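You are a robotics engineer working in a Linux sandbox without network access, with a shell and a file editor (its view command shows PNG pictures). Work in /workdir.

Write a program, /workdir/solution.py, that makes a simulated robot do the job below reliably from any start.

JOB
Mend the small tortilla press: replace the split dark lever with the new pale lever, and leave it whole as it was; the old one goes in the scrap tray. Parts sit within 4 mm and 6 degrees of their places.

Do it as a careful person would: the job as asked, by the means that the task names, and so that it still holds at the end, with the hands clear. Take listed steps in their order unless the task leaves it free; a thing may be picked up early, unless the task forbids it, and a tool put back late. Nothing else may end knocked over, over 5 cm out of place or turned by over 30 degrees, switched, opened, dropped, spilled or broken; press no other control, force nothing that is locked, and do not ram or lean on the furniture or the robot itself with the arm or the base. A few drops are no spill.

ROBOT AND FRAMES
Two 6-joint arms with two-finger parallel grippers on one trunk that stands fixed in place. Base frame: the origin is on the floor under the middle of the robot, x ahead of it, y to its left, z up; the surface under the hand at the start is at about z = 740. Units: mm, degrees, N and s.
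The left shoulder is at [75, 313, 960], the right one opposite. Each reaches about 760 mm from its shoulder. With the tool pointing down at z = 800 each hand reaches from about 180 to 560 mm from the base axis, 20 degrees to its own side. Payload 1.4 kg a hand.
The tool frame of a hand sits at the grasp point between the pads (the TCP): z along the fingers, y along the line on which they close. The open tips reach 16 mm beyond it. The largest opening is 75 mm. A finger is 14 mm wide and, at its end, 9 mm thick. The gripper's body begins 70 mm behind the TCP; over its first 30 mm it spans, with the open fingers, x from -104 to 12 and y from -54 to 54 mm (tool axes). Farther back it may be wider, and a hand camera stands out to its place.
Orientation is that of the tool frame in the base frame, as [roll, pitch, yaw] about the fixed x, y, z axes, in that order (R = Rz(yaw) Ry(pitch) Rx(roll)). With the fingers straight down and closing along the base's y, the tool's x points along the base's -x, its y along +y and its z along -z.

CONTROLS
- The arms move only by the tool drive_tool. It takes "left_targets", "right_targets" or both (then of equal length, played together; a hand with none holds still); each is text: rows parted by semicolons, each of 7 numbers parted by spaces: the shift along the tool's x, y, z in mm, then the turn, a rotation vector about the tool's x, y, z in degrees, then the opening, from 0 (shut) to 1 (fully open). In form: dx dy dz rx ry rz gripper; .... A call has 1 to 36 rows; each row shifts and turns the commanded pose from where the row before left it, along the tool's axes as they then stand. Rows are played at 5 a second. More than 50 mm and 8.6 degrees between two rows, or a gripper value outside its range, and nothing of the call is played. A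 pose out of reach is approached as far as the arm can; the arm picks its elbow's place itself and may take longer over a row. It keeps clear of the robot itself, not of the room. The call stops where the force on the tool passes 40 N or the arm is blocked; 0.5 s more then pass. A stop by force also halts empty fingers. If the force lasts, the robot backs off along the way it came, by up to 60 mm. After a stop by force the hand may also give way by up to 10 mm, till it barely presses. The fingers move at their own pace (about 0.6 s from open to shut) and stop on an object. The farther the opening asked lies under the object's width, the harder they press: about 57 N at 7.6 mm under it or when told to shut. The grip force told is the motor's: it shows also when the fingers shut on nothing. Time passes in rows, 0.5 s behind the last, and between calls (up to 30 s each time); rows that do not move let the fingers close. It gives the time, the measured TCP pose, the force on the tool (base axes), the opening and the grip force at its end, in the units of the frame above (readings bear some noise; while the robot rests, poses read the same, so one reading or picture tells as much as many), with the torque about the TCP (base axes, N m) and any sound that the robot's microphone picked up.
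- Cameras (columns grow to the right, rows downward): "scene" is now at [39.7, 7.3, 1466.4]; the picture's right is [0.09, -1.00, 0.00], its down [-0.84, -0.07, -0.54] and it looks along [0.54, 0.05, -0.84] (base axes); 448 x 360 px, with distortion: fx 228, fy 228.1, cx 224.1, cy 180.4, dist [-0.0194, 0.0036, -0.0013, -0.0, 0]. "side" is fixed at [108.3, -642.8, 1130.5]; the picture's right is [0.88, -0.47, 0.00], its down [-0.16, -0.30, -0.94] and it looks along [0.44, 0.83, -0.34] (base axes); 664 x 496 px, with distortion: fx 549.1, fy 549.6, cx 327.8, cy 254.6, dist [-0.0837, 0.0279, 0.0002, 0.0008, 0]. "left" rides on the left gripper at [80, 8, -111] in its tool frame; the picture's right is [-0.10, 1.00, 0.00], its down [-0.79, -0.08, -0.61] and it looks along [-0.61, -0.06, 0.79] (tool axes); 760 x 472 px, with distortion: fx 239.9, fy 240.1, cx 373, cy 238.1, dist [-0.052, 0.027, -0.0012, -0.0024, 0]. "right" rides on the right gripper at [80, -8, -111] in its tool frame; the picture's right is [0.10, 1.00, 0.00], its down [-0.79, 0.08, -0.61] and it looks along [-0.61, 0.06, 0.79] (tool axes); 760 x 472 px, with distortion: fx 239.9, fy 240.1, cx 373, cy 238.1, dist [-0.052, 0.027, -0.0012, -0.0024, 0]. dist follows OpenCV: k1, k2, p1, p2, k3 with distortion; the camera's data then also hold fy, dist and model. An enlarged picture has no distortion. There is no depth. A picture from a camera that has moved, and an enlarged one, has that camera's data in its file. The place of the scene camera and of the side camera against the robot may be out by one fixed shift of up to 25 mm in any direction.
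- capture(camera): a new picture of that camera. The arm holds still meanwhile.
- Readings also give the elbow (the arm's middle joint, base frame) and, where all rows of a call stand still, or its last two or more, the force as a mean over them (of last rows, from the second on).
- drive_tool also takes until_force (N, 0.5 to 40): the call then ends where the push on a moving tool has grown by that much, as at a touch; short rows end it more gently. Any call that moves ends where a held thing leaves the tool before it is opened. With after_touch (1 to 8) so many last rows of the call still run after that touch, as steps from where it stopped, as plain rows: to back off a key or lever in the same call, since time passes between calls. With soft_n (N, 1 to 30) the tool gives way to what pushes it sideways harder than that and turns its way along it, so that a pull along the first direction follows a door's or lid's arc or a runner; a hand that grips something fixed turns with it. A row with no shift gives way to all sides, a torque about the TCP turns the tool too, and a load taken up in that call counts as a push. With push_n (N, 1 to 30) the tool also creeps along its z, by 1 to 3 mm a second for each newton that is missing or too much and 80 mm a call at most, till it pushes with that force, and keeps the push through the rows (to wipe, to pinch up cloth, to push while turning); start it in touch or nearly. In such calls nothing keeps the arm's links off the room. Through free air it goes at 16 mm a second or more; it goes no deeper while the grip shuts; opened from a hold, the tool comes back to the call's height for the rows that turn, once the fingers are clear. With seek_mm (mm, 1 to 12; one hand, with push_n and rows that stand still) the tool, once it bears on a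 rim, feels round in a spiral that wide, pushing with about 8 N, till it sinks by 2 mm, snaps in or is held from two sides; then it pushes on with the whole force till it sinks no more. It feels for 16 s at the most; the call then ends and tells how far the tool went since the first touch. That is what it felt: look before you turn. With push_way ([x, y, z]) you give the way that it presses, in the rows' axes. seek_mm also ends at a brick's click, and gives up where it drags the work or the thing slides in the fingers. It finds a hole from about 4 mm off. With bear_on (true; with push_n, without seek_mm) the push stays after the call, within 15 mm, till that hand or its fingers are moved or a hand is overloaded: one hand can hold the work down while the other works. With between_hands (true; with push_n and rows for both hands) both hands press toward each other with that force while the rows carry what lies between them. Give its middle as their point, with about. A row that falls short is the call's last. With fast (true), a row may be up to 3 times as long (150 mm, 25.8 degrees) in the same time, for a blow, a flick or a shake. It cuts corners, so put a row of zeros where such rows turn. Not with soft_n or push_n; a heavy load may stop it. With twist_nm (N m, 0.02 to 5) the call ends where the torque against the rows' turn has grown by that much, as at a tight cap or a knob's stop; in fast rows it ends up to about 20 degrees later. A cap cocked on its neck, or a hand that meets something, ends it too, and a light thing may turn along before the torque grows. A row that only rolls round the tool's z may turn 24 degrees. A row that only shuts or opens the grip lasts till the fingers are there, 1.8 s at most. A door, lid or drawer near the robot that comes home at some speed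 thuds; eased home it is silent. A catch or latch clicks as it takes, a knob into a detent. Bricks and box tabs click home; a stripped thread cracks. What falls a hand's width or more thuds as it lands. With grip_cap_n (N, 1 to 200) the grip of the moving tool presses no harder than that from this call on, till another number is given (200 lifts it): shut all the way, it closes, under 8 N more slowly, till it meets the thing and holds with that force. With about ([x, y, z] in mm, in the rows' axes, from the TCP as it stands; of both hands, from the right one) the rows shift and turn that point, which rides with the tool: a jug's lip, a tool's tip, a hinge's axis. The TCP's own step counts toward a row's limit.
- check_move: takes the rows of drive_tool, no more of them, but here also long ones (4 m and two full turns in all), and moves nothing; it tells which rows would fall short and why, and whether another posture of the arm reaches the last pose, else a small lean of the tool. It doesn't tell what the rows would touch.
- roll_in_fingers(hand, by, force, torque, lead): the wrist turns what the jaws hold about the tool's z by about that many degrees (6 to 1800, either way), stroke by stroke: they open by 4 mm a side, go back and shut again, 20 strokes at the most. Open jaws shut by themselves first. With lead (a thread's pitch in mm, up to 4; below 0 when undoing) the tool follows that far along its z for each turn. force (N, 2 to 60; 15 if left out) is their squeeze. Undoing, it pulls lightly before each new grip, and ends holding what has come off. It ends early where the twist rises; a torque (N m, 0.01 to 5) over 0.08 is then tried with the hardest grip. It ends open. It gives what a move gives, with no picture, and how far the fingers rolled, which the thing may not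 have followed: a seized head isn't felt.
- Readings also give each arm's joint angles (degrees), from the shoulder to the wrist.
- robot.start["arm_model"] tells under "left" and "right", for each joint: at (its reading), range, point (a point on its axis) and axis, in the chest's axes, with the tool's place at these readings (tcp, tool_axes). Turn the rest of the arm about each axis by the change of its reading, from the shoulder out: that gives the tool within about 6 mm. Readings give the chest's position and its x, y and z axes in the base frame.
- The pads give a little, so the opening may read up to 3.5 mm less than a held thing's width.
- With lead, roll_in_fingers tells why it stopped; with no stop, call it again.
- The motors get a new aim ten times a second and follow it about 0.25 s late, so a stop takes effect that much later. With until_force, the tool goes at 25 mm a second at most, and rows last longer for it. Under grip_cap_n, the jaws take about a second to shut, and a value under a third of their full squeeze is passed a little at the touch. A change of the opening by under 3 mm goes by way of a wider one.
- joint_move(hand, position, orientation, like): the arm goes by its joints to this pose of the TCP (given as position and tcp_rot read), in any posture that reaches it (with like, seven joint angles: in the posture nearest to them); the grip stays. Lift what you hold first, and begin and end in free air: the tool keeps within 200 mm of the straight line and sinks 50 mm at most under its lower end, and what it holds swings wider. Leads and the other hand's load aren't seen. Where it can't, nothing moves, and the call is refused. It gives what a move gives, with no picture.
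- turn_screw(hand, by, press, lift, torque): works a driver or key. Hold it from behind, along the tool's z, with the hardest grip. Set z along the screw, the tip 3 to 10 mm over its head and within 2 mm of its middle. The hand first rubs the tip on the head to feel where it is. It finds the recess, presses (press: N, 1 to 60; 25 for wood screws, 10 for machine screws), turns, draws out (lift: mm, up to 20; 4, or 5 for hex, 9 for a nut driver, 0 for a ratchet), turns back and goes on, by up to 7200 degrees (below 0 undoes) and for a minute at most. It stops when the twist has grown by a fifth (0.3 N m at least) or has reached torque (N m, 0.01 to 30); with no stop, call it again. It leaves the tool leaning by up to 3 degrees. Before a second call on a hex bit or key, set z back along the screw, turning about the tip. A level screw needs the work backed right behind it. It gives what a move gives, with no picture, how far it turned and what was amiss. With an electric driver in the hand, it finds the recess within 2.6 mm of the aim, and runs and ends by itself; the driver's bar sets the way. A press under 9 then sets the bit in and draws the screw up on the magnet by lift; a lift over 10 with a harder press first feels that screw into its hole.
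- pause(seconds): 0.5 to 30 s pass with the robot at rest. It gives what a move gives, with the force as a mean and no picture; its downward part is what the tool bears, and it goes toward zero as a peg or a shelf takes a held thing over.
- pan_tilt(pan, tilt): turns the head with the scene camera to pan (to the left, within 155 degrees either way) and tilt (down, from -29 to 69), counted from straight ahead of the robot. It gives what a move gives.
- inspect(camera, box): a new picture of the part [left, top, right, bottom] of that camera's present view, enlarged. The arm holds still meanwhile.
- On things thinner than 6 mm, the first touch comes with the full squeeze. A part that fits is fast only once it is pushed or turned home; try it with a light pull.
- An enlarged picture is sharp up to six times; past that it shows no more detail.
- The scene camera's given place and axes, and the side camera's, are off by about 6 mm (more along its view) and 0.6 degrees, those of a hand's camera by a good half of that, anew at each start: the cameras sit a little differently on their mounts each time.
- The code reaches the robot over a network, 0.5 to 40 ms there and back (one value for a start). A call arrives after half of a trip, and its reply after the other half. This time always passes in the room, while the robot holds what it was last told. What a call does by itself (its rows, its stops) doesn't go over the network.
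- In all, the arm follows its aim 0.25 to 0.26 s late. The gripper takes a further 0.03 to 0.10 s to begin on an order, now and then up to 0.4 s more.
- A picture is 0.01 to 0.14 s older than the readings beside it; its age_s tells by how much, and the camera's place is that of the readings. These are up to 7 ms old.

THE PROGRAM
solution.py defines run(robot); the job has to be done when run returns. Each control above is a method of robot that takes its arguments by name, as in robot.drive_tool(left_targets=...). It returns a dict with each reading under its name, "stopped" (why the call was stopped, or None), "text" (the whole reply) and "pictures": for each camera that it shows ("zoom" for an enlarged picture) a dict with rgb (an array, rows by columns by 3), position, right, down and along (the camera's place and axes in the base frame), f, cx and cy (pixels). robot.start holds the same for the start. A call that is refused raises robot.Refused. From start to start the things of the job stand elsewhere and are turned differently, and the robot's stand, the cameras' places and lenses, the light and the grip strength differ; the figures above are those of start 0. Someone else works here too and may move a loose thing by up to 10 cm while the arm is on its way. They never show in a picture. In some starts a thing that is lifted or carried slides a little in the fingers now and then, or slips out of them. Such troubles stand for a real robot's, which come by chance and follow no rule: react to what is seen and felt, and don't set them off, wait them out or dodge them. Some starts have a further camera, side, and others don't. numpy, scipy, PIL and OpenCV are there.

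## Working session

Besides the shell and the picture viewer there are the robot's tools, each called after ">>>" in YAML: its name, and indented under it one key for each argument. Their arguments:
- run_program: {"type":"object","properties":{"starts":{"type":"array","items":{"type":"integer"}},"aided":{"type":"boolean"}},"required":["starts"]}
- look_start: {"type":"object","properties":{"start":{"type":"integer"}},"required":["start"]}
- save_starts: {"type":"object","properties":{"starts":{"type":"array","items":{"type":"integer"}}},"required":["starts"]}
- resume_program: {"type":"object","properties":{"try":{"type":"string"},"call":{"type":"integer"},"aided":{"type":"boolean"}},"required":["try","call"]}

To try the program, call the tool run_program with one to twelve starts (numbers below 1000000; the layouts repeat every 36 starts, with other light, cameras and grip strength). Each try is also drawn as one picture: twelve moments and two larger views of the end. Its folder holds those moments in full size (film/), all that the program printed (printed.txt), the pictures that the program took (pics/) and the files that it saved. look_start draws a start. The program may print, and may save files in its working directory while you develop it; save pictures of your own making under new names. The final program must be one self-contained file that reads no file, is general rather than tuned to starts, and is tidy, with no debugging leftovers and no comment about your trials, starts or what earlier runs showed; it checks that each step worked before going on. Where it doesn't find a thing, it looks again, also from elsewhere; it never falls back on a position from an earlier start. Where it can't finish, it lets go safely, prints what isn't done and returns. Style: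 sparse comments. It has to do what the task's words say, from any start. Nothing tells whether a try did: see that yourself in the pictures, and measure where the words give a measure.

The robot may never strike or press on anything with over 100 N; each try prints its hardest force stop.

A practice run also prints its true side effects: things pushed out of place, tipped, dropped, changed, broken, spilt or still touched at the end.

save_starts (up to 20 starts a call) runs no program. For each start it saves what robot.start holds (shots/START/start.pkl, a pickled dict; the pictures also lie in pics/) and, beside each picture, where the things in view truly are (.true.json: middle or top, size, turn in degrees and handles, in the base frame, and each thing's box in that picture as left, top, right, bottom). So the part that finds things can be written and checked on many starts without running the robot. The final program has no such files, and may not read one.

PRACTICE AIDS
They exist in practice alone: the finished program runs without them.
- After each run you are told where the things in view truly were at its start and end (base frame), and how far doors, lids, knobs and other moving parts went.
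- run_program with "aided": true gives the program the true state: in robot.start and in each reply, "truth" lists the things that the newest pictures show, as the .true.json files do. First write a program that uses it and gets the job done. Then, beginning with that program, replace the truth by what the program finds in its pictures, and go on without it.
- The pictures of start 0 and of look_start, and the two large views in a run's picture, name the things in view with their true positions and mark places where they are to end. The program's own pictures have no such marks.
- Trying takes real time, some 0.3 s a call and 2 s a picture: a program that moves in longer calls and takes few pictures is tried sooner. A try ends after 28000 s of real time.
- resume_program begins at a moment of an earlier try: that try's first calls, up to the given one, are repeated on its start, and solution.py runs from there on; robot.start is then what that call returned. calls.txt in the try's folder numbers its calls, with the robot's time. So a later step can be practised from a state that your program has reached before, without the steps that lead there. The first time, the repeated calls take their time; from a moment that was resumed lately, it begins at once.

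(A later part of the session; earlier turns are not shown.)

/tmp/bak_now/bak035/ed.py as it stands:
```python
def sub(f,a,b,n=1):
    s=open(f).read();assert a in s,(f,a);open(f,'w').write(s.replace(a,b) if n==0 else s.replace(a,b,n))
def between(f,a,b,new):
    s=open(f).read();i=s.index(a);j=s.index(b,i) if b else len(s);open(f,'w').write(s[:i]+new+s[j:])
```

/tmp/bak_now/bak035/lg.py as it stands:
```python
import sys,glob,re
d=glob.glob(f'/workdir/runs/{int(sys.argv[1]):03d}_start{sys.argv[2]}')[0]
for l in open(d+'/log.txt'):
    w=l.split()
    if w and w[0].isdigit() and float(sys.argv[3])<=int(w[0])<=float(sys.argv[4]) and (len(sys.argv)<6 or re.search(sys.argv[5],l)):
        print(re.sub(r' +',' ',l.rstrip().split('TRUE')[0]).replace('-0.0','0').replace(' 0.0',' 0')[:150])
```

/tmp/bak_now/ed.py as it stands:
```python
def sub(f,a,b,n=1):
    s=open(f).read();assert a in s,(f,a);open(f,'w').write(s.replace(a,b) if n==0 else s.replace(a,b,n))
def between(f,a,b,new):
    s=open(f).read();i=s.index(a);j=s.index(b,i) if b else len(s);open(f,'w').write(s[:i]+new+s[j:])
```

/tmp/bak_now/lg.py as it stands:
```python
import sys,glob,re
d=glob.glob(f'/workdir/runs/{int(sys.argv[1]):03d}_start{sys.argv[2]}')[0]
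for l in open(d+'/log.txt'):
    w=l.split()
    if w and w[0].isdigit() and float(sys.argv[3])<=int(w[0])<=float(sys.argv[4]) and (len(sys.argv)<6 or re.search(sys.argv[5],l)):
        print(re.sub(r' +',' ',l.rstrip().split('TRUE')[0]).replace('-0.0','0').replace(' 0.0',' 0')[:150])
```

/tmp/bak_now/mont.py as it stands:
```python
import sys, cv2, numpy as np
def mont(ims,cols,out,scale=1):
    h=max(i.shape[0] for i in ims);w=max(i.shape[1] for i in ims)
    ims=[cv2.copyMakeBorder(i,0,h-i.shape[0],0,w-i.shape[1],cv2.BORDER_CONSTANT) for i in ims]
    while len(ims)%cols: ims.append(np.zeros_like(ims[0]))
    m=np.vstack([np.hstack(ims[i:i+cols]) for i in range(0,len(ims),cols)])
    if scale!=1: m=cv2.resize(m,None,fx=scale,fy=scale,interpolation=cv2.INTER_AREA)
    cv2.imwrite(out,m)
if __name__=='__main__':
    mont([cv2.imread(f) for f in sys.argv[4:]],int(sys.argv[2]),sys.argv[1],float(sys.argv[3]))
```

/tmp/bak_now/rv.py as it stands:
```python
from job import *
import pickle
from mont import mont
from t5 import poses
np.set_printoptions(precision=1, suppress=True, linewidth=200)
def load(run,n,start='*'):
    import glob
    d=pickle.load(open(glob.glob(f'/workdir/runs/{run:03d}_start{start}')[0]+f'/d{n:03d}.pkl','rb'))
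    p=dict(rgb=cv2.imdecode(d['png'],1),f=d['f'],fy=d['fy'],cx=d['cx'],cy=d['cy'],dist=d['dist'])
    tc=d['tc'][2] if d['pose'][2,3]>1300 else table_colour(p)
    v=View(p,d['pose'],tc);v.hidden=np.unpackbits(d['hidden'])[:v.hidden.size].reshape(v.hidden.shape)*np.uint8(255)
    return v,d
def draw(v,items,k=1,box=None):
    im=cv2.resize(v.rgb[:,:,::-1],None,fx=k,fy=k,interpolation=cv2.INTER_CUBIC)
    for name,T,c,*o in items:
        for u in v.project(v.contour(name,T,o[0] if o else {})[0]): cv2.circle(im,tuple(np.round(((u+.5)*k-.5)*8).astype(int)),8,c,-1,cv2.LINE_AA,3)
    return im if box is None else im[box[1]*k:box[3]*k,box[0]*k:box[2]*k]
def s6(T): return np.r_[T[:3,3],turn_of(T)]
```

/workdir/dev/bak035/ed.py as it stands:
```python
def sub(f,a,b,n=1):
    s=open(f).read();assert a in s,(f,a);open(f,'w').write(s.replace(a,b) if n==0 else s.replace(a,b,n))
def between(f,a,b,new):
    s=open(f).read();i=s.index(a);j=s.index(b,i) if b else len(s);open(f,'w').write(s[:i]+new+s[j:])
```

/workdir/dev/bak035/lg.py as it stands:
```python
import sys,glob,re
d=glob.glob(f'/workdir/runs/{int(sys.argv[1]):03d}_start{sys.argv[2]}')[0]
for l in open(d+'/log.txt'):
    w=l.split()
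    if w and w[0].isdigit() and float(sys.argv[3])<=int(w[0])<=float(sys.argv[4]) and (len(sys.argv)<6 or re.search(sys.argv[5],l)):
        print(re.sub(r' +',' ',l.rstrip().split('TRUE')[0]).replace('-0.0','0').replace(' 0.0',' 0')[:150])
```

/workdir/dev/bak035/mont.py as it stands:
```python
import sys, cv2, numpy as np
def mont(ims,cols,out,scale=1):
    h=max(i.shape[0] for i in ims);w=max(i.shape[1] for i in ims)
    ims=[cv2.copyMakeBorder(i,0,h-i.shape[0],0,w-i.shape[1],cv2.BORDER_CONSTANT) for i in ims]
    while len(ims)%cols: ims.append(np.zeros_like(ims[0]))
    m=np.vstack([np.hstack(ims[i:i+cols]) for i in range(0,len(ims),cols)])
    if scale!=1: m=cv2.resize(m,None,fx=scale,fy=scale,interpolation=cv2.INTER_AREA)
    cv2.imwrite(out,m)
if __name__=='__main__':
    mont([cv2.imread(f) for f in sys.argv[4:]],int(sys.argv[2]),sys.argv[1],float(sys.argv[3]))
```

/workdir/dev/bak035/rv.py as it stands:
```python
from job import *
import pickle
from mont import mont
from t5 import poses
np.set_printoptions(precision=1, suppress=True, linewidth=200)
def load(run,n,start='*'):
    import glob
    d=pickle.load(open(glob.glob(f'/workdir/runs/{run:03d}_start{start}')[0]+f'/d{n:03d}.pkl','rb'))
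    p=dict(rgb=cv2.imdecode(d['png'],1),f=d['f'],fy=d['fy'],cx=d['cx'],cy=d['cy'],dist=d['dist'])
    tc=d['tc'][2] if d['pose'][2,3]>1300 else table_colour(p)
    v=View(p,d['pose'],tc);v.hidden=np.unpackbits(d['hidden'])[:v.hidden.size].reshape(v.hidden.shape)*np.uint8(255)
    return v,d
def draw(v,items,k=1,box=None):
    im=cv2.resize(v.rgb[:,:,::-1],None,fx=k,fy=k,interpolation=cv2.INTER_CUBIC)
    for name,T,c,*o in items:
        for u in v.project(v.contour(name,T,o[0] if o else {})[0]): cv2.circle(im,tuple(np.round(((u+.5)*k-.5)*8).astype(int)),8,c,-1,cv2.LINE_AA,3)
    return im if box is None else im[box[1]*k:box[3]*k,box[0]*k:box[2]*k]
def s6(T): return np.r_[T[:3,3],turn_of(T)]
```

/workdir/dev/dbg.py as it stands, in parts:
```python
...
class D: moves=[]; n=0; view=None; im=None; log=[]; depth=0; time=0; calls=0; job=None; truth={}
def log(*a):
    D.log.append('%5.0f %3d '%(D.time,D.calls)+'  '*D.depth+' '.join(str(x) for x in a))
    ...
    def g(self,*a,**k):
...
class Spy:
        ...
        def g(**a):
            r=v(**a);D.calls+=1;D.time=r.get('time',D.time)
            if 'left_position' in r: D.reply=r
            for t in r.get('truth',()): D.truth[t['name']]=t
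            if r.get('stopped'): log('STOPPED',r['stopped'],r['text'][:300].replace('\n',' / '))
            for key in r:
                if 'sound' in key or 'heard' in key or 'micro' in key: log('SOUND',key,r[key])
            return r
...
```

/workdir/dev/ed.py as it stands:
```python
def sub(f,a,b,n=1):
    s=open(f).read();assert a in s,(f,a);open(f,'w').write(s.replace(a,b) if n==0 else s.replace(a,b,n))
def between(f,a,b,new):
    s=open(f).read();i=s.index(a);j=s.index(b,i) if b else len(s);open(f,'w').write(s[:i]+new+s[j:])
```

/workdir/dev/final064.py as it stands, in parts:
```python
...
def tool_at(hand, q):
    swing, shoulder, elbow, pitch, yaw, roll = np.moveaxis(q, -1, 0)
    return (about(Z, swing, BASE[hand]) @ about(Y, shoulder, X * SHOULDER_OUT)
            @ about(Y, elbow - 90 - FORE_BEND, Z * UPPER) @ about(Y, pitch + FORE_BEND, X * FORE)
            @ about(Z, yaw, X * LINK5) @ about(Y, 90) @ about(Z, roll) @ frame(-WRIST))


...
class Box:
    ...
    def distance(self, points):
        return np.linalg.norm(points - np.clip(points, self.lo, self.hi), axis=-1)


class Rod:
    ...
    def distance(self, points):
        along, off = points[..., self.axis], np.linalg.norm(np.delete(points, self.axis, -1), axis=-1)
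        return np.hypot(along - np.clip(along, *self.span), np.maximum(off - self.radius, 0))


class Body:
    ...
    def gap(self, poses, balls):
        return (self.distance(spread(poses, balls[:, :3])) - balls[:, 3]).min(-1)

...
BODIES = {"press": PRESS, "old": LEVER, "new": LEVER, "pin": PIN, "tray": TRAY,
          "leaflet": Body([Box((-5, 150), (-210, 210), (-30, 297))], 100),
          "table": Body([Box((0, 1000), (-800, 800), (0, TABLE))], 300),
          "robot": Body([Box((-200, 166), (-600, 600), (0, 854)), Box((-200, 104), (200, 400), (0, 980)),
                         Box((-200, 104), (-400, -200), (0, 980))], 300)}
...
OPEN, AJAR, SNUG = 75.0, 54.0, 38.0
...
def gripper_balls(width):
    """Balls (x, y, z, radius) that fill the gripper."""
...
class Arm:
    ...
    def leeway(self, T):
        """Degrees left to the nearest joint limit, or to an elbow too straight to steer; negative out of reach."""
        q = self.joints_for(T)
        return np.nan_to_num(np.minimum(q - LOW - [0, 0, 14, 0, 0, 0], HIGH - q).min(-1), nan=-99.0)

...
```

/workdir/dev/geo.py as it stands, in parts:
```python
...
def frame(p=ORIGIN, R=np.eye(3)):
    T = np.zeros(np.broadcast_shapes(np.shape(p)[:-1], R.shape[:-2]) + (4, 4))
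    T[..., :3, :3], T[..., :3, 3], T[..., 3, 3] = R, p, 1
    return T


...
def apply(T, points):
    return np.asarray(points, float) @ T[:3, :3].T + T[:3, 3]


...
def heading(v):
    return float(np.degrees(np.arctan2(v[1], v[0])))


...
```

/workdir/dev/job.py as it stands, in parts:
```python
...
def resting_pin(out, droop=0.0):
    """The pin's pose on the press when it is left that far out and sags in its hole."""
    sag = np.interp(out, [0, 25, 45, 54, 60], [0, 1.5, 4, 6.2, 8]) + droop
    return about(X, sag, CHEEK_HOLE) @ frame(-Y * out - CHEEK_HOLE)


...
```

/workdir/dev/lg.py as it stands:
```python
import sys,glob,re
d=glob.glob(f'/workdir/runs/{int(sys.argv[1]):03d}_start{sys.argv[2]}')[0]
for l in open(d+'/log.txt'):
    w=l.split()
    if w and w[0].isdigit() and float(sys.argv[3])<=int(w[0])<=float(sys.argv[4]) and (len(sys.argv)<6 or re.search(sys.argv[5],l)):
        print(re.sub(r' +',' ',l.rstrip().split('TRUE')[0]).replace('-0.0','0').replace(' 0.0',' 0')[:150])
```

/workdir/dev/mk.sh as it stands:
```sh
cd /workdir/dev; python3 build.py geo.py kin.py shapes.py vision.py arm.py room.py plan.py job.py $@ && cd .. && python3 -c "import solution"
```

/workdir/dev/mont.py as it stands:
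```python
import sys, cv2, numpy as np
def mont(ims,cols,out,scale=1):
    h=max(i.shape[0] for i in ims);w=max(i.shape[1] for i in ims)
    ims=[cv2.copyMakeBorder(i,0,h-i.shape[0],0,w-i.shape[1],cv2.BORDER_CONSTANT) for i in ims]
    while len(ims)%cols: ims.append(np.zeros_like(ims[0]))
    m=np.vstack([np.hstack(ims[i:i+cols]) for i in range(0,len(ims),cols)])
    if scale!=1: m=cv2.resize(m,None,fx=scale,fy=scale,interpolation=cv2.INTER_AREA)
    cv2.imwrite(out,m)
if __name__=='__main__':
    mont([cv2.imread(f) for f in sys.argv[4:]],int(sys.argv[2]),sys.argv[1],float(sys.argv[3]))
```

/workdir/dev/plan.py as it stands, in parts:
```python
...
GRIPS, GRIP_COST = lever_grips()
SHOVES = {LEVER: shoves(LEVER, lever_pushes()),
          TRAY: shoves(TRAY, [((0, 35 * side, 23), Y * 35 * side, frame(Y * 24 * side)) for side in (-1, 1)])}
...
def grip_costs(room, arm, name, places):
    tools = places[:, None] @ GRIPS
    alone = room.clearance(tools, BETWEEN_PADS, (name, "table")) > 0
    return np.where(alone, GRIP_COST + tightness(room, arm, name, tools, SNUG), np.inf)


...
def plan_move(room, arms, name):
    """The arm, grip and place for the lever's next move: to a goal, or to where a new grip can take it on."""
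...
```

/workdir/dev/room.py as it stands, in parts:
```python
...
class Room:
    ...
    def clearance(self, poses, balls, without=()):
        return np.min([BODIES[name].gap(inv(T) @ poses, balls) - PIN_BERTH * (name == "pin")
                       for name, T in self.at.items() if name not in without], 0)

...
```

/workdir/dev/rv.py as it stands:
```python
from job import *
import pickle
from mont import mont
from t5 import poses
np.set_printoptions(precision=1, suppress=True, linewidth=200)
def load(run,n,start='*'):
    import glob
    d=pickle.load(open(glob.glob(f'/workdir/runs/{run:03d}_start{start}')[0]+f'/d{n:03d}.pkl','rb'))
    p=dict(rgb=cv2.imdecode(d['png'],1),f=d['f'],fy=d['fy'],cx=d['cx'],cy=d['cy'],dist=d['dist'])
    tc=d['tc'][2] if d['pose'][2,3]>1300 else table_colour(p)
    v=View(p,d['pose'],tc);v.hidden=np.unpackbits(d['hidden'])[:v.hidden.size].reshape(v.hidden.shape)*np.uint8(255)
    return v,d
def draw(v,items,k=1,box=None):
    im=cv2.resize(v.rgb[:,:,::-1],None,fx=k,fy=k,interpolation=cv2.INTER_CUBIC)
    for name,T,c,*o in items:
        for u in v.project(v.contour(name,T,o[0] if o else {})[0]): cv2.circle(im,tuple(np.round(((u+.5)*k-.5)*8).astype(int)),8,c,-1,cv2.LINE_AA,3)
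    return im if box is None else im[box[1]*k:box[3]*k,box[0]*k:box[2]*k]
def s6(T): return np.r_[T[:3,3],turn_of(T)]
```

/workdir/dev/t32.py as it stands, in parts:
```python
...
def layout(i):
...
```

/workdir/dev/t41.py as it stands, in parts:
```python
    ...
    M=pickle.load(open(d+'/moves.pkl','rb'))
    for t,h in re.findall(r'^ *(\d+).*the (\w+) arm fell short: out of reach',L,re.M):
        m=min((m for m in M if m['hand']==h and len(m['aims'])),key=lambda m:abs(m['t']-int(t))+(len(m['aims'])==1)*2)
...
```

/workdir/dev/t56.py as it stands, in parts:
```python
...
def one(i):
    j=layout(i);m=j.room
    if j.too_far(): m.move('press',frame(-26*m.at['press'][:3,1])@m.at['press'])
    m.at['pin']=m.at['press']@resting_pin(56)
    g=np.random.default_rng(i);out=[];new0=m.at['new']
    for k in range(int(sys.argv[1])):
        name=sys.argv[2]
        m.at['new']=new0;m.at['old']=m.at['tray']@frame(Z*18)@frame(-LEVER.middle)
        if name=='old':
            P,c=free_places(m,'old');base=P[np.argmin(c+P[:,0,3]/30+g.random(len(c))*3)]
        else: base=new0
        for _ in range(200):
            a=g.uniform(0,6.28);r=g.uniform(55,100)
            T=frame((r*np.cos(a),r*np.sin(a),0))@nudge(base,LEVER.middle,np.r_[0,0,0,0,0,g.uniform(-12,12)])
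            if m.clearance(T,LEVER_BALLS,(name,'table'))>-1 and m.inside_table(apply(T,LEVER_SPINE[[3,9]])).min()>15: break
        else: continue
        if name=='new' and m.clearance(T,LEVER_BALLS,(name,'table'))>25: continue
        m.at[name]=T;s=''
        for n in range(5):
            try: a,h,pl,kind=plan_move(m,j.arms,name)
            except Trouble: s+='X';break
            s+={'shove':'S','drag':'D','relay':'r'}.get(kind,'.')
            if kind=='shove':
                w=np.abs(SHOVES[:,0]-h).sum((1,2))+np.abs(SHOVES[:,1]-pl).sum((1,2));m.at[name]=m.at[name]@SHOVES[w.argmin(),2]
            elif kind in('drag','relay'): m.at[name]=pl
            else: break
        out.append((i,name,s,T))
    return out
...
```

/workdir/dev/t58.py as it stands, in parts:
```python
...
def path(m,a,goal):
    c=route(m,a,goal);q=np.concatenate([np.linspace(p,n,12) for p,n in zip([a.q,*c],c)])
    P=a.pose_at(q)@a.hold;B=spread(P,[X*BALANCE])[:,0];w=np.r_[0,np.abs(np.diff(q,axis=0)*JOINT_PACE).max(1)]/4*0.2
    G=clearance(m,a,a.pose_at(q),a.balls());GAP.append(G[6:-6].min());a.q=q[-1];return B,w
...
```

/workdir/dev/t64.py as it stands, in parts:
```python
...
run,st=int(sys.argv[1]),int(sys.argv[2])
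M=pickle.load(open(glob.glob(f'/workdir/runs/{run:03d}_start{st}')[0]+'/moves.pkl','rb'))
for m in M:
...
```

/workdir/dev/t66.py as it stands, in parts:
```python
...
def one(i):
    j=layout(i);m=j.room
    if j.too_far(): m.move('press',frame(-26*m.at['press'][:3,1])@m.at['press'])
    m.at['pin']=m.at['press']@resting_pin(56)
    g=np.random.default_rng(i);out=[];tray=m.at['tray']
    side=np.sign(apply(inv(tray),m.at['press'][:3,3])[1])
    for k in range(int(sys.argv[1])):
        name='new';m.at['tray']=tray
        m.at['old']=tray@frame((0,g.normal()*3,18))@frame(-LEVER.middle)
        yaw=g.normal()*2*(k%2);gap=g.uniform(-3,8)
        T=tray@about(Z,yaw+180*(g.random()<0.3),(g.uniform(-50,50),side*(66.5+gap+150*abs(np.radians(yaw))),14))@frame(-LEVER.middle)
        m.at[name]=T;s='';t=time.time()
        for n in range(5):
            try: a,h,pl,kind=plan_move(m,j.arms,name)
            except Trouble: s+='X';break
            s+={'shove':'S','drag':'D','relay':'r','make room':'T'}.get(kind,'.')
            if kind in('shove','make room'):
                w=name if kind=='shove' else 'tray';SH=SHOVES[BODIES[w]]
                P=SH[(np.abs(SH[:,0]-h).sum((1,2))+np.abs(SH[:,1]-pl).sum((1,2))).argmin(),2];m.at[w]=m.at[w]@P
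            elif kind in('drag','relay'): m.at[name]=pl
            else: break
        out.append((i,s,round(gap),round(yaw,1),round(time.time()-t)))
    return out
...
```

```bash
cd /workdir/dev; python3 lg.py 70 380 470 505; cat > t68.py <<'E'
from rv import *
import glob,re
for f in sorted(glob.glob('/workdir/runs/0[4-7]*_start*/log.txt')):
    for l in open(f):
        if 'fell short: out of reach' in l and '!!' in l:
            t=int(l.split()[0]);M=pickle.load(open(f.replace('log.txt','moves.pkl'),'rb'))
            m=min(M,key=lambda m:abs(m['t']-t))
            if not len(m['aims']): continue
            T=tool_at(m['hand'],m['aims'][-1]);B=gripper_balls(AJAR);g=BODIES['robot'].distance(apply(T,B[:,:3]))-B[:,3]
            G=tool_at(m['hand'],m['goal']) if m['goal'] is not None else T
            print(f.split('/')[3],t,m['hand'],m['aims'][-1].round(),'aim gap %.0f'%g.min(),B[g.argmin(),:3],'goal gap %.0f'%BODIES['robot'].gap(G,B),'got %.0f'%BODIES['robot'].gap(tool_at(m['hand'],m['q1']),B))
E
python3 t68.py | tail -30
```

```text
 471 199 fingers 54.0 53.9 0.1
 473 200 move_lever new
 473 200 plan left x 62.0 tw 180 p 17 from [ 225.2 -100.5 754. ] 30 to [461.3 278. 838. ] -147 seat
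 473 200 grasp left new
 490 205 #43 new q0.94 c0.67 d -24.5 1.2 3.7 0.1 0 -1.5
 496 208 #44 new q0.94 c0.68 d 0.4 1.2 1.0 0 0.1 -0.5
 498 209 settle 2.5 [ 1.2 1. -1.7] F [0.7, 0.1, 0.2]
 501 212 !! grasp Trouble('the left arm fell short: out of reach')
 501 212 recover
 501 213 let_go left
 503 214 fingers 54.0 53.9 0
 505 216 survey
040_start110 198 left [-64.  63.  54.  61.  19. -81.] aim gap -8 [  84.    0. -117.] goal gap -8 got 4
041_start128 269 left [-68.  44.  84.  47. -19.  82.] aim gap -4 [-61. -36. -51.] goal gap 6 got 17
041_start128 308 left [-65.  40.  87.  46. -24.  84.] aim gap 8 [-39. -34. -27.] goal gap 8 got 9
041_start128 347 left [-68.  31.  94.  48. -19.  80.] aim gap 2 [-19. -31.  -6.] goal gap 7 got 14
050_start215 752 left [-49.  -7. 156.   8.  22. -48.] aim gap -11 [  84.    0. -117.] goal gap -11 got -5
051_start215 560 left [-50.  -8. 158.  10.  21. -49.] aim gap -12 [  84.    0. -117.] goal gap -9 got -3
051_start215 646 left [-56. -15. 159.  13.  30. -54.] aim gap -9 [  84.    0. -117.] goal gap -7 got -3
051_start215 682 left [-56. -16. 159.  13.  29. -53.] aim gap -10 [  84.    0. -117.] goal gap -8 got -3
051_start215 717 left [-56. -15. 159.  13.  30. -53.] aim gap -10 [  84.    0. -117.] goal gap -8 got -2
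051_start215 756 left [-60. -14. 161.  10.  35. -56.] aim gap -24 [  84.    0. -117.] goal gap -20 got 0
051_start215 793 left [-64. -14. 163.   7.  41. -59.] aim gap -24 [  84.    0. -117.] goal gap -24 got -3
051_start215 834 left [-61. -14. 161.  10.  35. -56.] aim gap -24 [  84.    0. -117.] goal gap -19 got 1
051_start215 872 left [-60. -15. 161.  10.  35. -56.] aim gap -23 [  84.    0. -117.] goal gap -20 got -2
051_start215 909 left [-61. -11. 153.  17.  34. -46.] aim gap -4 [  84.    0. -117.] goal gap -4 got -4
051_start215 947 left [-64. -14. 163.   7.  41. -59.] aim gap -24 [  84.    0. -117.] goal gap -24 got -4
051_start215 987 left [-57. -14. 159.  14.  30. -54.] aim gap -12 [  84.    0. -117.] goal gap -7 got -0
052_start215 505 left [-51.  -8. 158.  10.  22. -49.] aim gap -11 [  84.    0. -117.] goal gap -8 got -3
052_start215 550 left [-55.  -6. 159.   9.  25. -54.] aim gap -23 [  84.    0. -117.] goal gap -18 got 0
052_start215 592 left [-57. -14. 159.  13.  29. -54.] aim gap -12 [  84.    0. -117.] goal gap -7 got -0
052_start215 669 left [-56.  -5. 162.   1.  29. -53.] aim gap -24 [  84.    0. -117.] goal gap -24 got -5
052_start215 710 left [-60. -14. 161.  10.  35. -56.] aim gap -24 [  84.    0. -117.] goal gap -20 got 1
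052_start215 754 left [-55.  -8. 158.  10.  25. -55.] aim gap -19 [  84.    0. -117.] goal gap -14 got 0
052_start215 797 left [-60. -14. 161.  10.  35. -56.] aim gap -24 [  84.    0. -117.] goal gap -19 got 1
052_start215 836 left [-60. -16. 162.  10.  35. -56.] aim gap -23 [  84.    0. -117.] goal gap -21 got -3
052_start215 876 left [-64. -15. 164.   7.  41. -59.] aim gap -24 [  84.    0. -117.] goal gap -24 got -4
052_start215 916 left [-64. -15. 163.   7.  40. -59.] aim gap -24 [  84.    0. -117.] goal gap -24 got -4
052_start215 957 left [-56. -14. 159.  13.  29. -53.] aim gap -11 [  84.    0. -117.] goal gap -6 got 1
070_start380 501 left [-63.  48.  87.  42. -19.  90.] aim gap -0 [-86. -36. -88.] goal gap 10 got 21
```

```bash
cd /workdir/dev; python3 - <<'E'
import sys
from ed import *
sub('t56.py',"out=[];new0=m.at['new']","out=[];new0=m.at['new'];tray=m.at['tray']")
sub('t56.py',"m.at['new']=new0;","m.at['new']=new0;m.at['tray']=tray;")
sub('t56.py',"'relay':'r'}","'relay':'r','make room':'T'}")
between('t56.py',"            if kind=='shove':","            elif kind in(","""            if kind in('shove','make room'):
                w=name if kind=='shove' else 'tray';SH=SHOVES[BODIES[w]]
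                m.at[w]=m.at[w]@SH[(np.abs(SH[:,0]-h).sum((1,2))+np.abs(SH[:,1]-pl).sum((1,2))).argmin(),2]
""")
sub('t56.py',"'table'))>25: continue","'table'))>14: continue")
E
OMP_NUM_THREADS=1 OPENBLAS_NUM_THREADS=1 timeout 570 python3 t56.py 6 new
```

```text
2
Counter({('new', 'r.'): 51, ('new', '.'): 34, ('new', 'Tr.'): 6, ('new', 'T.'): 3, ('new', 'Sr.'): 3, ('new', 'D.'): 3, ('new', 'Dr.'): 1}) 294.0595352649689
13 new Sr. [ 452. -217.  754.] -178
15 new Sr. [ 481. -125.  754.] 4
22 new Sr. [ 489. -176.  754.] 4
```

```bash
cd /workdir/dev; sh mk.sh dbg.py e12.py
```

```text
(no output)
```

>>> run_program:
  starts: [402,404,407,410,413,416,419,422,425,431]
  aided: true

```text
start 402: the program ran to its end; ended at 468 s after 256 calls; force stops 0; side effects: none; picture: runs/071_start402/film.png
truly, at the start (base frame, mm): small tortilla press middle [486.0, 176.0, 798.0], turned -93.0 degrees; new pale lever middle [534.0, -15.0, 754.0], turned -2.0 degrees; red-knobbed pivot pin middle [483.0, 297.0, 838.0], turned -93.0 degrees; split dark lever middle [485.0, 161.0, 838.0], turned -93.0 degrees; mend tray top [512.0, -150.0, 744.0], turned -90.0 degrees; small tortilla press lid middle [484.0, 185.0, 797.0], turned to -0.0 degrees (shut 0.0, open 105.0); scrap tray middle [512.0, -150.0, 757.0], turned -90.0 degrees
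truly, at the end (base frame, mm): small tortilla press middle [486.0, 176.0, 798.0], turned -93.0 degrees; new pale lever middle [486.0, 161.0, 838.0], turned -93.0 degrees; red-knobbed pivot pin middle [484.0, 297.0, 838.0], turned -93.0 degrees; split dark lever middle [512.0, -158.0, 758.0], turned -178.0 degrees; mend tray top [512.0, -156.0, 744.0], turned -88.0 degrees; small tortilla press lid middle [484.0, 185.0, 797.0], turned to -0.0 degrees (shut 0.0, open 105.0)
truly, parts that move: small tortilla press lid turns from 0 (shut) to 105 (open) degrees: -0 at the start, -0 to -0 on the way, -0 at the end
DROP old 1 21 [472. 124. 933.]
t134 scrap Setback: drop.
Done: the pale lever is pinned in the press and the dark one lies in the scrap tray.

start 404: the program ran to its end; ended at 595 s after 298 calls; force stops 0; side effects: none; picture: runs/071_start404/film.png
truly, at the start (base frame, mm): small tortilla press middle [518.0, 199.0, 798.0], turned -40.0 degrees; new pale lever middle [505.0, -39.0, 754.0], turned 174.0 degrees; red-knobbed pivot pin middle [421.0, 271.0, 838.0], turned -40.0 degrees; split dark lever middle [530.0, 189.0, 838.0], turned -40.0 degrees; mend tray top [527.0, -172.0, 744.0], turned 82.0 degrees; small tortilla press lid middle [511.0, 203.0, 797.0], turned to -0.0 degrees (shut 0.0, open 105.0); scrap tray middle [527.0, -172.0, 757.0], turned 82.0 degrees
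truly, at the end (base frame, mm): small tortilla press middle [518.0, 199.0, 798.0], turned -40.0 degrees; new pale lever middle [530.0, 189.0, 838.0], turned -41.0 degrees; red-knobbed pivot pin middle [421.0, 271.0, 838.0], turned -40.0 degrees; split dark lever middle [538.0, -172.0, 758.0], turned -8.0 degrees; mend tray top [527.0, -172.0, 744.0], turned 82.0 degrees; small tortilla press lid middle [511.0, 203.0, 797.0], turned to -0.0 degrees (shut 0.0, open 105.0)
truly, parts that move: small tortilla press lid turns from 0 (shut) to 105 (open) degrees: -0 at the start, -0 to -0 on the way, -0 at the end
t170 grasp Setback: the pale lever isn't where it was.
t298 lift Setback: the left arm fell short: stopped in row 10 (left hand): the held thing left the tool; the commanded pose is now the measured one.
DROP new 4 28 [532. 231. 889.]
t361 seat Setback: drop.
Done: the pale lever is pinned in the press and the dark one lies in the scrap tray.

start 407: the program ran to its end; ended at 506 s after 259 calls; force stops 0; side effects: none; picture: runs/071_start407/film.png
truly, at the start (base frame, mm): small tortilla press middle [442.0, 5.0, 798.0], turned -56.0 degrees; new pale lever middle [517.0, -234.0, 754.0], turned 2.0 degrees; red-knobbed pivot pin middle [368.0, 99.0, 838.0], turned -56.0 degrees; split dark lever middle [451.0, -8.0, 838.0], turned -56.0 degrees; mend tray top [462.0, -350.0, 744.0], turned -90.0 degrees; small tortilla press lid middle [436.0, 10.0, 797.0], turned to -0.0 degrees (shut 0.0, open 105.0); scrap tray middle [462.0, -350.0, 757.0], turned -90.0 degrees
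truly, at the end (base frame, mm): small tortilla press middle [442.0, 5.0, 798.0], turned -56.0 degrees; new pale lever middle [450.0, -8.0, 838.0], turned -57.0 degrees; red-knobbed pivot pin middle [367.0, 99.0, 838.0], turned -56.0 degrees; split dark lever middle [462.0, -349.0, 758.0], turned -180.0 degrees; mend tray top [462.0, -350.0, 744.0], turned -90.0 degrees; scrap tray middle [462.0, -350.0, 757.0], turned -90.0 degrees
truly, parts that move: small tortilla press lid turns from 0 (shut) to 105 (open) degrees: -0 at the start, -0 to -0 on the way, -0 at the end
DROP old 2 20 [ 341. -286.  841.]
t186 scrap Setback: drop.
Done: the pale lever is pinned in the press and the dark one lies in the scrap tray.

start 410: the program ran to its end; ended at 429 s after 207 calls; force stops 0; side effects: none; picture: runs/071_start410/film.png
truly, at the start (base frame, mm): small tortilla press middle [434.0, 12.0, 798.0], turned -83.0 degrees; new pale lever middle [424.0, -181.0, 754.0], turned -3.0 degrees; red-knobbed pivot pin middle [410.0, 130.0, 838.0], turned -83.0 degrees; split dark lever middle [436.0, -3.0, 838.0], turned -83.0 degrees; mend tray top [412.0, -300.0, 744.0], turned -90.0 degrees; small tortilla press lid middle [431.0, 20.0, 797.0], turned to -0.0 degrees (shut 0.0, open 105.0); scrap tray middle [412.0, -300.0, 757.0], turned -90.0 degrees
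truly, at the end (base frame, mm): small tortilla press middle [434.0, 12.0, 798.0], turned -83.0 degrees; new pale lever middle [437.0, -3.0, 838.0], turned -83.0 degrees; red-knobbed pivot pin middle [410.0, 130.0, 838.0], turned -82.0 degrees; split dark lever middle [406.0, -300.0, 758.0], turned -179.0 degrees; mend tray top [412.0, -300.0, 744.0], turned -90.0 degrees; scrap tray middle [412.0, -300.0, 757.0], turned -90.0 degrees
truly, parts that move: small tortilla press lid turns from 0 (shut) to 105 (open) degrees: -0 at the start, -0 to -0 on the way, -0 at the end
DROP old 1 9 [415.  10. 937.]
t148 scrap Setback: drop.
Done: the pale lever is pinned in the press and the dark one lies in the scrap tray.

start 413: the program ran to its end; ended at 1109 s after 483 calls; force stops 0; side effects: mend lever old on the floor; picture: runs/071_start413/film.png
truly, at the start (base frame, mm): small tortilla press middle [472.0, 144.0, 798.0], turned -78.0 degrees; new pale lever middle [475.0, -76.0, 754.0], turned -8.0 degrees; red-knobbed pivot pin middle [439.0, 259.0, 838.0], turned -78.0 degrees; split dark lever middle [475.0, 128.0, 838.0], turned -78.0 degrees; mend tray top [512.0, -200.0, 744.0], turned -90.0 degrees; small tortilla press lid middle [468.0, 151.0, 797.0], turned to -0.0 degrees (shut 0.0, open 105.0); scrap tray middle [512.0, -200.0, 757.0], turned -90.0 degrees
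truly, at the end (base frame, mm): small tortilla press middle [490.0, 164.0, 798.0], turned -74.0 degrees; new pale lever middle [494.0, 149.0, 838.0], turned -74.0 degrees; red-knobbed pivot pin middle [448.0, 277.0, 838.0], turned -74.0 degrees; split dark lever middle [425.0, 823.0, 14.0], turned 57.0 degrees; mend tray top [517.0, -200.0, 744.0], turned -86.0 degrees; small tortilla press lid middle [486.0, 171.0, 797.0], turned to -0.0 degrees (shut 0.0, open 105.0); scrap tray middle [517.0, -200.0, 757.0], turned -86.0 degrees
truly, parts that move: small tortilla press lid turns from 0 (shut) to 105 (open) degrees: -0 at the start, -0 to -0 on the way, -0 at the end
t136 shove Setback: the dark lever had to be shoved aside.
t174 shove Setback: the press isn't where it was.
t220 shove Setback: the dark lever isn't between the cheeks.
t276 shove Setback: the dark lever isn't where it was.
t354 shove Setback: the dark lever had to be shoved aside.
t401 shove Setback: the dark lever isn't where it was.
t463 shove Setback: the dark lever isn't where it was.
t519 shove Setback: the dark lever isn't where it was.
t578 shove Setback: the dark lever isn't where it was.
t685 shove Setback: the dark lever had to be shoved aside.
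t757 shove Setback: the scrap tray had to be shoved aside.
t825 shove Setback: the scrap tray had to be shoved aside.
The dark lever is given up; mending the press all the same.
DROP new 1 23 [462. 196. 917.]
t877 seat Setback: drop.
Not done: the dark lever isn't seen in the scrap tray.

start 416: the program ran to its end; ended at 649 s after 304 calls; force stops 0; side effects: none; picture: runs/071_start416/film.png
truly, at the start (base frame, mm): small tortilla press middle [371.0, 204.0, 798.0], turned -147.0 degrees; new pale lever middle [397.0, -60.0, 754.0], turned -9.0 degrees; red-knobbed pivot pin middle [467.0, 276.0, 838.0], turned -147.0 degrees; split dark lever middle [358.0, 195.0, 838.0], turned -147.0 degrees; mend tray top [362.0, -200.0, 744.0], turned -90.0 degrees; small tortilla press lid middle [376.0, 210.0, 797.0], turned to -0.0 degrees (shut 0.0, open 105.0); scrap tray middle [362.0, -200.0, 757.0], turned -90.0 degrees; leaflet middle [703.0, 70.0, 873.0], turned -85.0 degrees
truly, at the end (base frame, mm): small tortilla press middle [371.0, 204.0, 798.0], turned -147.0 degrees; new pale lever middle [358.0, 195.0, 838.0], turned -148.0 degrees; red-knobbed pivot pin middle [467.0, 276.0, 838.0], turned -148.0 degrees; split dark lever middle [360.0, -197.0, 758.0], turned 180.0 degrees; mend tray top [362.0, -200.0, 744.0], turned -90.0 degrees; small tortilla press lid middle [376.0, 210.0, 797.0], turned to -0.0 degrees (shut 0.0, open 105.0); scrap tray middle [362.0, -200.0, 757.0], turned -90.0 degrees
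truly, parts that move: small tortilla press lid turns from 0 (shut) to 105 (open) degrees: -0 at the start, -0 to -0 on the way, -0 at the end
DROP new 2 12 [375. -28. 808.]
t236 lay Setback: drop.
Done: the pale lever is pinned in the press and the dark one lies in the scrap tray.

start 419: the program ran to its end; ended at 391 s after 204 calls; force stops 0; side effects: none; picture: runs/071_start419/film.png
truly, at the start (base frame, mm): small tortilla press middle [525.0, 213.0, 798.0], turned -84.0 degrees; new pale lever middle [434.0, -43.0, 754.0], turned 0.0 degrees; red-knobbed pivot pin middle [504.0, 331.0, 838.0], turned -84.0 degrees; split dark lever middle [526.0, 197.0, 838.0], turned -84.0 degrees; mend tray top [462.0, -150.0, 744.0], turned -90.0 degrees; small tortilla press lid middle [522.0, 220.0, 797.0], turned to -0.0 degrees (shut 0.0, open 105.0); scrap tray middle [462.0, -150.0, 757.0], turned -90.0 degrees
truly, at the end (base frame, mm): small tortilla press middle [525.0, 213.0, 798.0], turned -84.0 degrees; new pale lever middle [526.0, 197.0, 838.0], turned -84.0 degrees; red-knobbed pivot pin middle [504.0, 331.0, 838.0], turned -84.0 degrees; split dark lever middle [465.0, -150.0, 758.0], turned 1.0 degrees; mend tray top [462.0, -150.0, 744.0], turned -90.0 degrees; small tortilla press lid middle [522.0, 220.0, 797.0], turned to -0.0 degrees (shut 0.0, open 105.0)
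truly, parts that move: small tortilla press lid turns from 0 (shut) to 105 (open) degrees: -0 at the start, -0 to -0 on the way, -0 at the end
DROP old 1 9 [548. 290. 935.]
t134 scrap Setback: drop.
Done: the pale lever is pinned in the press and the dark one lies in the scrap tray.

start 422: the program ran to its end; ended at 472 s after 251 calls; force stops 0; side effects: none; picture: runs/071_start422/film.png
truly, at the start (base frame, mm): small tortilla press middle [392.0, 113.0, 798.0], turned -138.0 degrees; new pale lever middle [399.0, -107.0, 754.0], turned -1.0 degrees; red-knobbed pivot pin middle [476.0, 199.0, 838.0], turned -138.0 degrees; split dark lever middle [381.0, 102.0, 838.0], turned -138.0 degrees; mend tray top [412.0, -200.0, 744.0], turned -90.0 degrees; small tortilla press lid middle [397.0, 119.0, 797.0], turned to -0.0 degrees (shut 0.0, open 105.0); scrap tray middle [412.0, -200.0, 757.0], turned -90.0 degrees
truly, at the end (base frame, mm): small tortilla press middle [392.0, 112.0, 798.0], turned -138.0 degrees; new pale lever middle [380.0, 102.0, 838.0], turned -138.0 degrees; red-knobbed pivot pin middle [476.0, 198.0, 838.0], turned -138.0 degrees; split dark lever middle [412.0, -196.0, 758.0], turned 179.0 degrees; mend tray top [411.0, -195.0, 744.0], turned -91.0 degrees; scrap tray middle [411.0, -195.0, 757.0], turned -91.0 degrees; small tortilla press lid middle [397.0, 119.0, 797.0], turned to -0.0 degrees (shut 0.0, open 105.0)
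truly, parts that move: small tortilla press lid turns from 0 (shut) to 105 (open) degrees: -0 at the start, -0 to -0 on the way, -0 at the end
DROP new 2 10 [412. -83. 822.]
t189 lay Setback: drop.
Done: the pale lever is pinned in the press and the dark one lies in the scrap tray.

start 425: the program ran to its end; ended at 327 s after 182 calls; force stops 0; side effects: none; picture: runs/071_start425/film.png
truly, at the start (base frame, mm): small tortilla press middle [477.0, 212.0, 798.0], turned -57.0 degrees; new pale lever middle [435.0, -8.0, 754.0], turned 9.0 degrees; red-knobbed pivot pin middle [405.0, 308.0, 838.0], turned -57.0 degrees; split dark lever middle [486.0, 199.0, 838.0], turned -57.0 degrees; mend tray top [462.0, -150.0, 744.0], turned -90.0 degrees; small tortilla press lid middle [471.0, 217.0, 797.0], turned to -0.0 degrees (shut 0.0, open 105.0); scrap tray middle [462.0, -150.0, 757.0], turned -90.0 degrees
truly, at the end (base frame, mm): small tortilla press middle [477.0, 212.0, 798.0], turned -57.0 degrees; new pale lever middle [487.0, 199.0, 838.0], turned -57.0 degrees; red-knobbed pivot pin middle [405.0, 308.0, 838.0], turned -57.0 degrees; split dark lever middle [465.0, -148.0, 758.0], turned 0.0 degrees; mend tray top [462.0, -150.0, 744.0], turned -90.0 degrees; small tortilla press lid middle [471.0, 217.0, 797.0], turned to -0.0 degrees (shut 0.0, open 105.0); scrap tray middle [462.0, -150.0, 757.0], turned -90.0 degrees
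truly, parts that move: small tortilla press lid turns from 0 (shut) to 105 (open) degrees: -0 at the start, -0 to -0 on the way, -0 at the end
Done: the pale lever is pinned in the press and the dark one lies in the scrap tray.

start 431: the program ran to its end; ended at 552 s after 243 calls; force stops 0; side effects: none; picture: runs/071_start431/film.png
truly, at the start (base frame, mm): small tortilla press middle [357.0, 62.0, 798.0], turned -83.0 degrees; new pale lever middle [351.0, -132.0, 754.0], turned -5.0 degrees; red-knobbed pivot pin middle [334.0, 180.0, 838.0], turned -83.0 degrees; split dark lever middle [359.0, 47.0, 838.0], turned -83.0 degrees; mend tray top [362.0, -250.0, 744.0], turned -90.0 degrees; small tortilla press lid middle [354.0, 70.0, 797.0], turned to -0.0 degrees (shut 0.0, open 105.0); scrap tray middle [362.0, -250.0, 757.0], turned -90.0 degrees; leaflet middle [695.0, 48.0, 873.0], turned -85.0 degrees
truly, at the end (base frame, mm): small tortilla press middle [357.0, 62.0, 798.0], turned -83.0 degrees; new pale lever middle [358.0, 47.0, 838.0], turned -83.0 degrees; red-knobbed pivot pin middle [334.0, 180.0, 838.0], turned -83.0 degrees; split dark lever middle [361.0, -252.0, 758.0], turned -179.0 degrees; mend tray top [362.0, -250.0, 744.0], turned -90.0 degrees; scrap tray middle [362.0, -250.0, 757.0], turned -90.0 degrees
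truly, parts that move: small tortilla press lid turns from 0 (shut) to 105 (open) degrees: -0 at the start, -0 to -0 on the way, -0 at the end
t104 slide_pin Setback: the pin takes the press along.
DROP old 1 9 [371.  46. 951.]
t173 scrap Setback: drop.
t231 grasp Setback: the dark lever isn't where it was.
Done: the pale lever is pinned in the press and the dark one lies in the scrap tray.
```

```bash
cd /workdir/dev; python3 lg.py 71 413 0 180 | grep -v "settle\|fingers" | cut -c1-140 | head -70
```

```text
 1 1 recover
 3 3 survey
 13 7 hunt press [446.3 148.1 797.9] -78.0 [([472.0, 144.0, 798.0], -78.0)]
 13 7 hunt tray [ 502.2 -189. 773. ] 0.4 [([512.0, -200.0, 757.0], -90.0)]
 13 7 hunt new [461.7 -65.9 754. ] -8.3 [([475.0, -76.0, 754.0], -8.0)]
 13 8 hunt new [460.4 -66.2 754. ] -8.3 [([475.0, -76.0, 754.0], -8.0)]
 13 9 hole 001 False
 13 9 calibrate right
 30 12 mount [ 79.6 -9.4 -115. ]
 30 13 #3 press q0.68 c0.69 d 11.7 15.0 1.2 -0.5 -0.2 -1.7
 30 13 #3 press q0.70 c0.69 d 0 -0.2 0.1 0 0 0
 30 13 #3 press q0.70 c0.69 d 0 0 0 0 0 0
 30 13 #3 press q0.69 c0.69 d 11.8 11.3 3.9 4.3 -0.1 -1.7
 30 13 #3 press q0.70 c0.69 d -0.1 -0.2 -0.1 0.2 -0.1 0
 30 13 #3 press q0.70 c0.69 d 0 0 0 0 0 0
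 30 13 #3 press q0.68 c0.69 d 15.5 15.0 10.2 -0.5 4.7 -1.7
 30 13 #3 press q0.70 c0.69 d 0.1 -0.2 0.4 0 0.1 0.1
 30 13 #3 press q0.70 c0.69 d 0 0 0 0 0 0
 30 13 #3 press q0.68 c0.69 d 8.6 14.8 -8.1 -0.4 -5.1 -1.7
 30 13 #3 press q0.70 c0.69 d -0.2 0 -0.2 0 -0.1 -0.1
 30 13 #3 press q0.70 c0.69 d 0 0 0 0 0 0
 30 13 #3 press q0.67 c0.69 d 11.6 18.3 -1.6 -5.3 -0.4 -1.7
 30 13 #3 press q0.70 c0.69 d 0 -0.1 0.2 -0.2 0 0.1
 30 13 #3 press q0.70 c0.69 d 0 0 0 0 0 0
 30 13 bias [-0.5 0.3 -1.7] [-13.6 4.1 -3.1]
 30 13 calibrate left
 56 17 mount [ 80.2 7.4 -105.9]
 56 18 #4 press q0.70 c0.62 d 17.0 16.2 5.2 3.9 -0.9 -0.3
 56 18 #4 press q0.74 c0.62 d 0 0 0 0 0 0
 56 18 #4 press q0.74 c0.62 d 0 -0.1 0.1 0.1 0 0
 56 18 bias [ 3.9 -1.3 -0.5] [ 3.6 11.3 -1.2]
 56 18 check_pivot
 66 21 #5 press q0.72 c0.75 d -0.9 -1.5 -0.1 0 -0.1 0
 66 21 #5 old q0.81 c0.76 d -0.3 0.2 0 0 -0.1 -0.1
 66 21 #5 pin q0.64 c0.45 d -0.1 -1.1 0 0 0 0.3
 66 21 fork out 1.1 old -0.3 
 66 21 draw_pin
 66 21 slide_pin [14, 34, 56.2]
 66 21 grasp_knob
 73 24 #6 press q0.80 c0.63 d 1.5 4.0 0.6 -0.2 0 0.2
 77 27 #7 press q0.78 c0.71 d -0.4 0.1 -0.2 -0.1 -0.1 0
 84 31 #8 press q0.80 c0.79 d 0.4 -0.4 1.0 0.1 0 0.1
 88 34 #9 press q0.80 c0.56 d 0.6 -0.7 1.4 0 0.1 0.1
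 93 38 #10 press q0.80 c0.46 d 0.3 -0.2 1.4 0 0.1 0
 93 38 let_go left
 98 41 check_pivot
 104 44 #11 press q0.74 c0.80 d -0.2 -3.6 -0.7 0.1 -0.1 -0.3
 104 44 #11 old q0.85 c0.52 d -0.1 -0.3 0 0 0 0
 104 44 #11 pin q0.84 c0.39 d -0.2 -0.1 0 0 0 -0.1
 104 44 fork out 56.3 old -0.3 
 104 44 move_lever old
 104 44 plan left x 303.0 tw 0 p 40 from [434.6 268.6 838. ] -78 to [228. 24.6 7.4] -90 shove
 104 44 shove left old
 115 47 #12 press q0.78 c0.22 d 3.9 -1.0 1.4 0 -0.4 0.7
 115 47 #12 old q0.78 c0.76 d -0.2 -0.2 0 0 -0.1 -0.3
 119 50 #13 press q0.94 c0.60 d 0.3 -1.8 0.8 -0.4 -0.2 0
 119 50 #13 old q0.71 c0.82 d -0.5 0.2 -0.1 0 -0.1 -0.9
 137 60 !! shove Trouble('the dark lever had to be shoved aside')
 137 60 recover
 138 61 let_go left
 143 65 survey
 150 67 hunt press [446.4 148.2 797.9] -77.9 [([472.0, 144.0, 798.0], -78.0)]
 150 67 hunt tray [ 502.2 -189.1 773. ] 0.5 [([512.0, -200.0, 757.0], -90.0)]
 150 67 hunt new [461.6 -65.9 754. ] -8.3 [([475.0, -76.0, 754.0], -8.0)]
 150 68 hunt new [460.5 -66.2 754. ] -8.3 [([475.0, -76.0, 754.0], -8.0)]
 150 69 hole 003 False
 150 69 check_pivot
 166 72 #16 press q0.74 c0.74 d 0.1 -0.8 -4.7 0.3 0.5 -0.5
 166 72 #16 old q0.60 c0.18 d 0 0.2 0.1 0 -0.1 4.3
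 166 72 #16 pin q0.84 c0.40 d -0.2 0 0 0 0 -0.2
```

```bash
cd /workdir/dev; cat > t69.py <<'E'
from t32 import *
import importlib,sys
v,d=load(71,11,413)
j=layout(17);m=j.room;m.at=d['at'];m.tray_home=m.at['tray']
m.at['pin']=m.at['press']@resting_pin(56.3)
j.right.bias[3:]=[-.5,.3,-1.7];j.right.shift=np.array([-13.6,4.1,-3.1]);j.left.bias[3:]=[3.9,-1.3,-.5];j.left.shift=np.array([3.6,11.3,-1.2])
m.top=pickle.load(open('/tmp/lay17.pkl','rb'))[1]
print({k:(T[:3,3].round(),round(heading(T[:,0]))) for k,T in m.at.items()});print(m.top.round().tolist())
tools=m.at['old']@GRIPS
for a in j.arms:
    c=grip_costs(m,a,'old',m.at['old'][None])[0]
    for g in np.argsort(c)[:5]: print(a.hand,GRIPS[g][0,3],GRIPS[g][0,0]>0,np.degrees(np.arccos(-GRIPS[g][2,2])).round(),c[g].round(1),'lee',a.leeway(tools[g]).round(),{k:m.clearance(tools[g],gripper_balls(SNUG),[x for x in m.at if x!=k]).round() for k in ('press','leaflet')})
print({x:m.clearance(m.at['old']@frame((x,0,14)),np.array([[0,0,0,19]]),('old','table')).round(1) for x in (5,62,80,120,160)})
r=plan_move(m,j.arms,'old');print(r[0].hand,r[1][:3,3],r[2][:3,3],r[3])
E
python3 t69.py; python3 - <<'E'
import cv2,glob,sys
sys.path.insert(0,'/workdir/dev')
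from mont import mont
mont([cv2.resize(cv2.imread(f'/workdir/runs/071_start413/d{n:03d}.jpg'),(760,560)) for n in (1,11)],2,'/tmp/m.png',0.8)
E
```

```text
{'robot': (array([-12.,   9.,  -2.]), 0), 'table': (array([0., 0., 0.]), 0), 'leaflet': (array([735., 108., 740.]), -2), 'press': (array([438., 269., 838.]), -78), 'pin': (array([384., 257., 834.]), -78), 'old': (array([438., 269., 838.]), -78), 'tray': (array([ 502., -189.,  740.]), 0), 'new': (array([327., -47., 754.]), -8)}
[[795.0, -100.0], [780.0, 355.0], [730.0, 360.0], [520.0, 365.0], [390.0, 365.0], [290.0, 360.0], [285.0, 350.0], [285.0, -290.0], [295.0, -295.0], [795.0, -295.0]]
left 160.0 False 17.0 0.9 lee 42.0 {'press': np.float64(24.0), 'leaflet': np.float64(247.0)}
left 160.0 False 24.0 0.9 lee 49.0 {'press': np.float64(24.0), 'leaflet': np.float64(247.0)}
left 160.0 False 10.0 1.0 lee 34.0 {'press': np.float64(24.0), 'leaflet': np.float64(247.0)}
left 160.0 False 30.0 1.0 lee 55.0 {'press': np.float64(25.0), 'leaflet': np.float64(247.0)}
left 120.0 False 24.0 1.1 lee 50.0 {'press': np.float64(6.0), 'leaflet': np.float64(256.0)}
right 5.0 False 0.0 inf lee -99.0 {'press': np.float64(-6.0), 'leaflet': np.float64(277.0)}
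right 5.0 False 15.0 inf lee -99.0 {'press': np.float64(-6.0), 'leaflet': np.float64(282.0)}
right 5.0 False 30.0 inf lee -99.0 {'press': np.float64(-6.0), 'leaflet': np.float64(281.0)}
right 5.0 True 0.0 inf lee -99.0 {'press': np.float64(-6.0), 'leaflet': np.float64(282.0)}
right 5.0 True 15.0 inf lee -99.0 {'press': np.float64(-6.0), 'leaflet': np.float64(283.0)}
{5: np.float64(-7.5), 62: np.float64(23.9), 80: np.float64(12.7), 120: np.float64(9.3), 160: np.float64(22.1)}
left [303.   -7.1   7.4] [228.   24.6   7.4] shove
```

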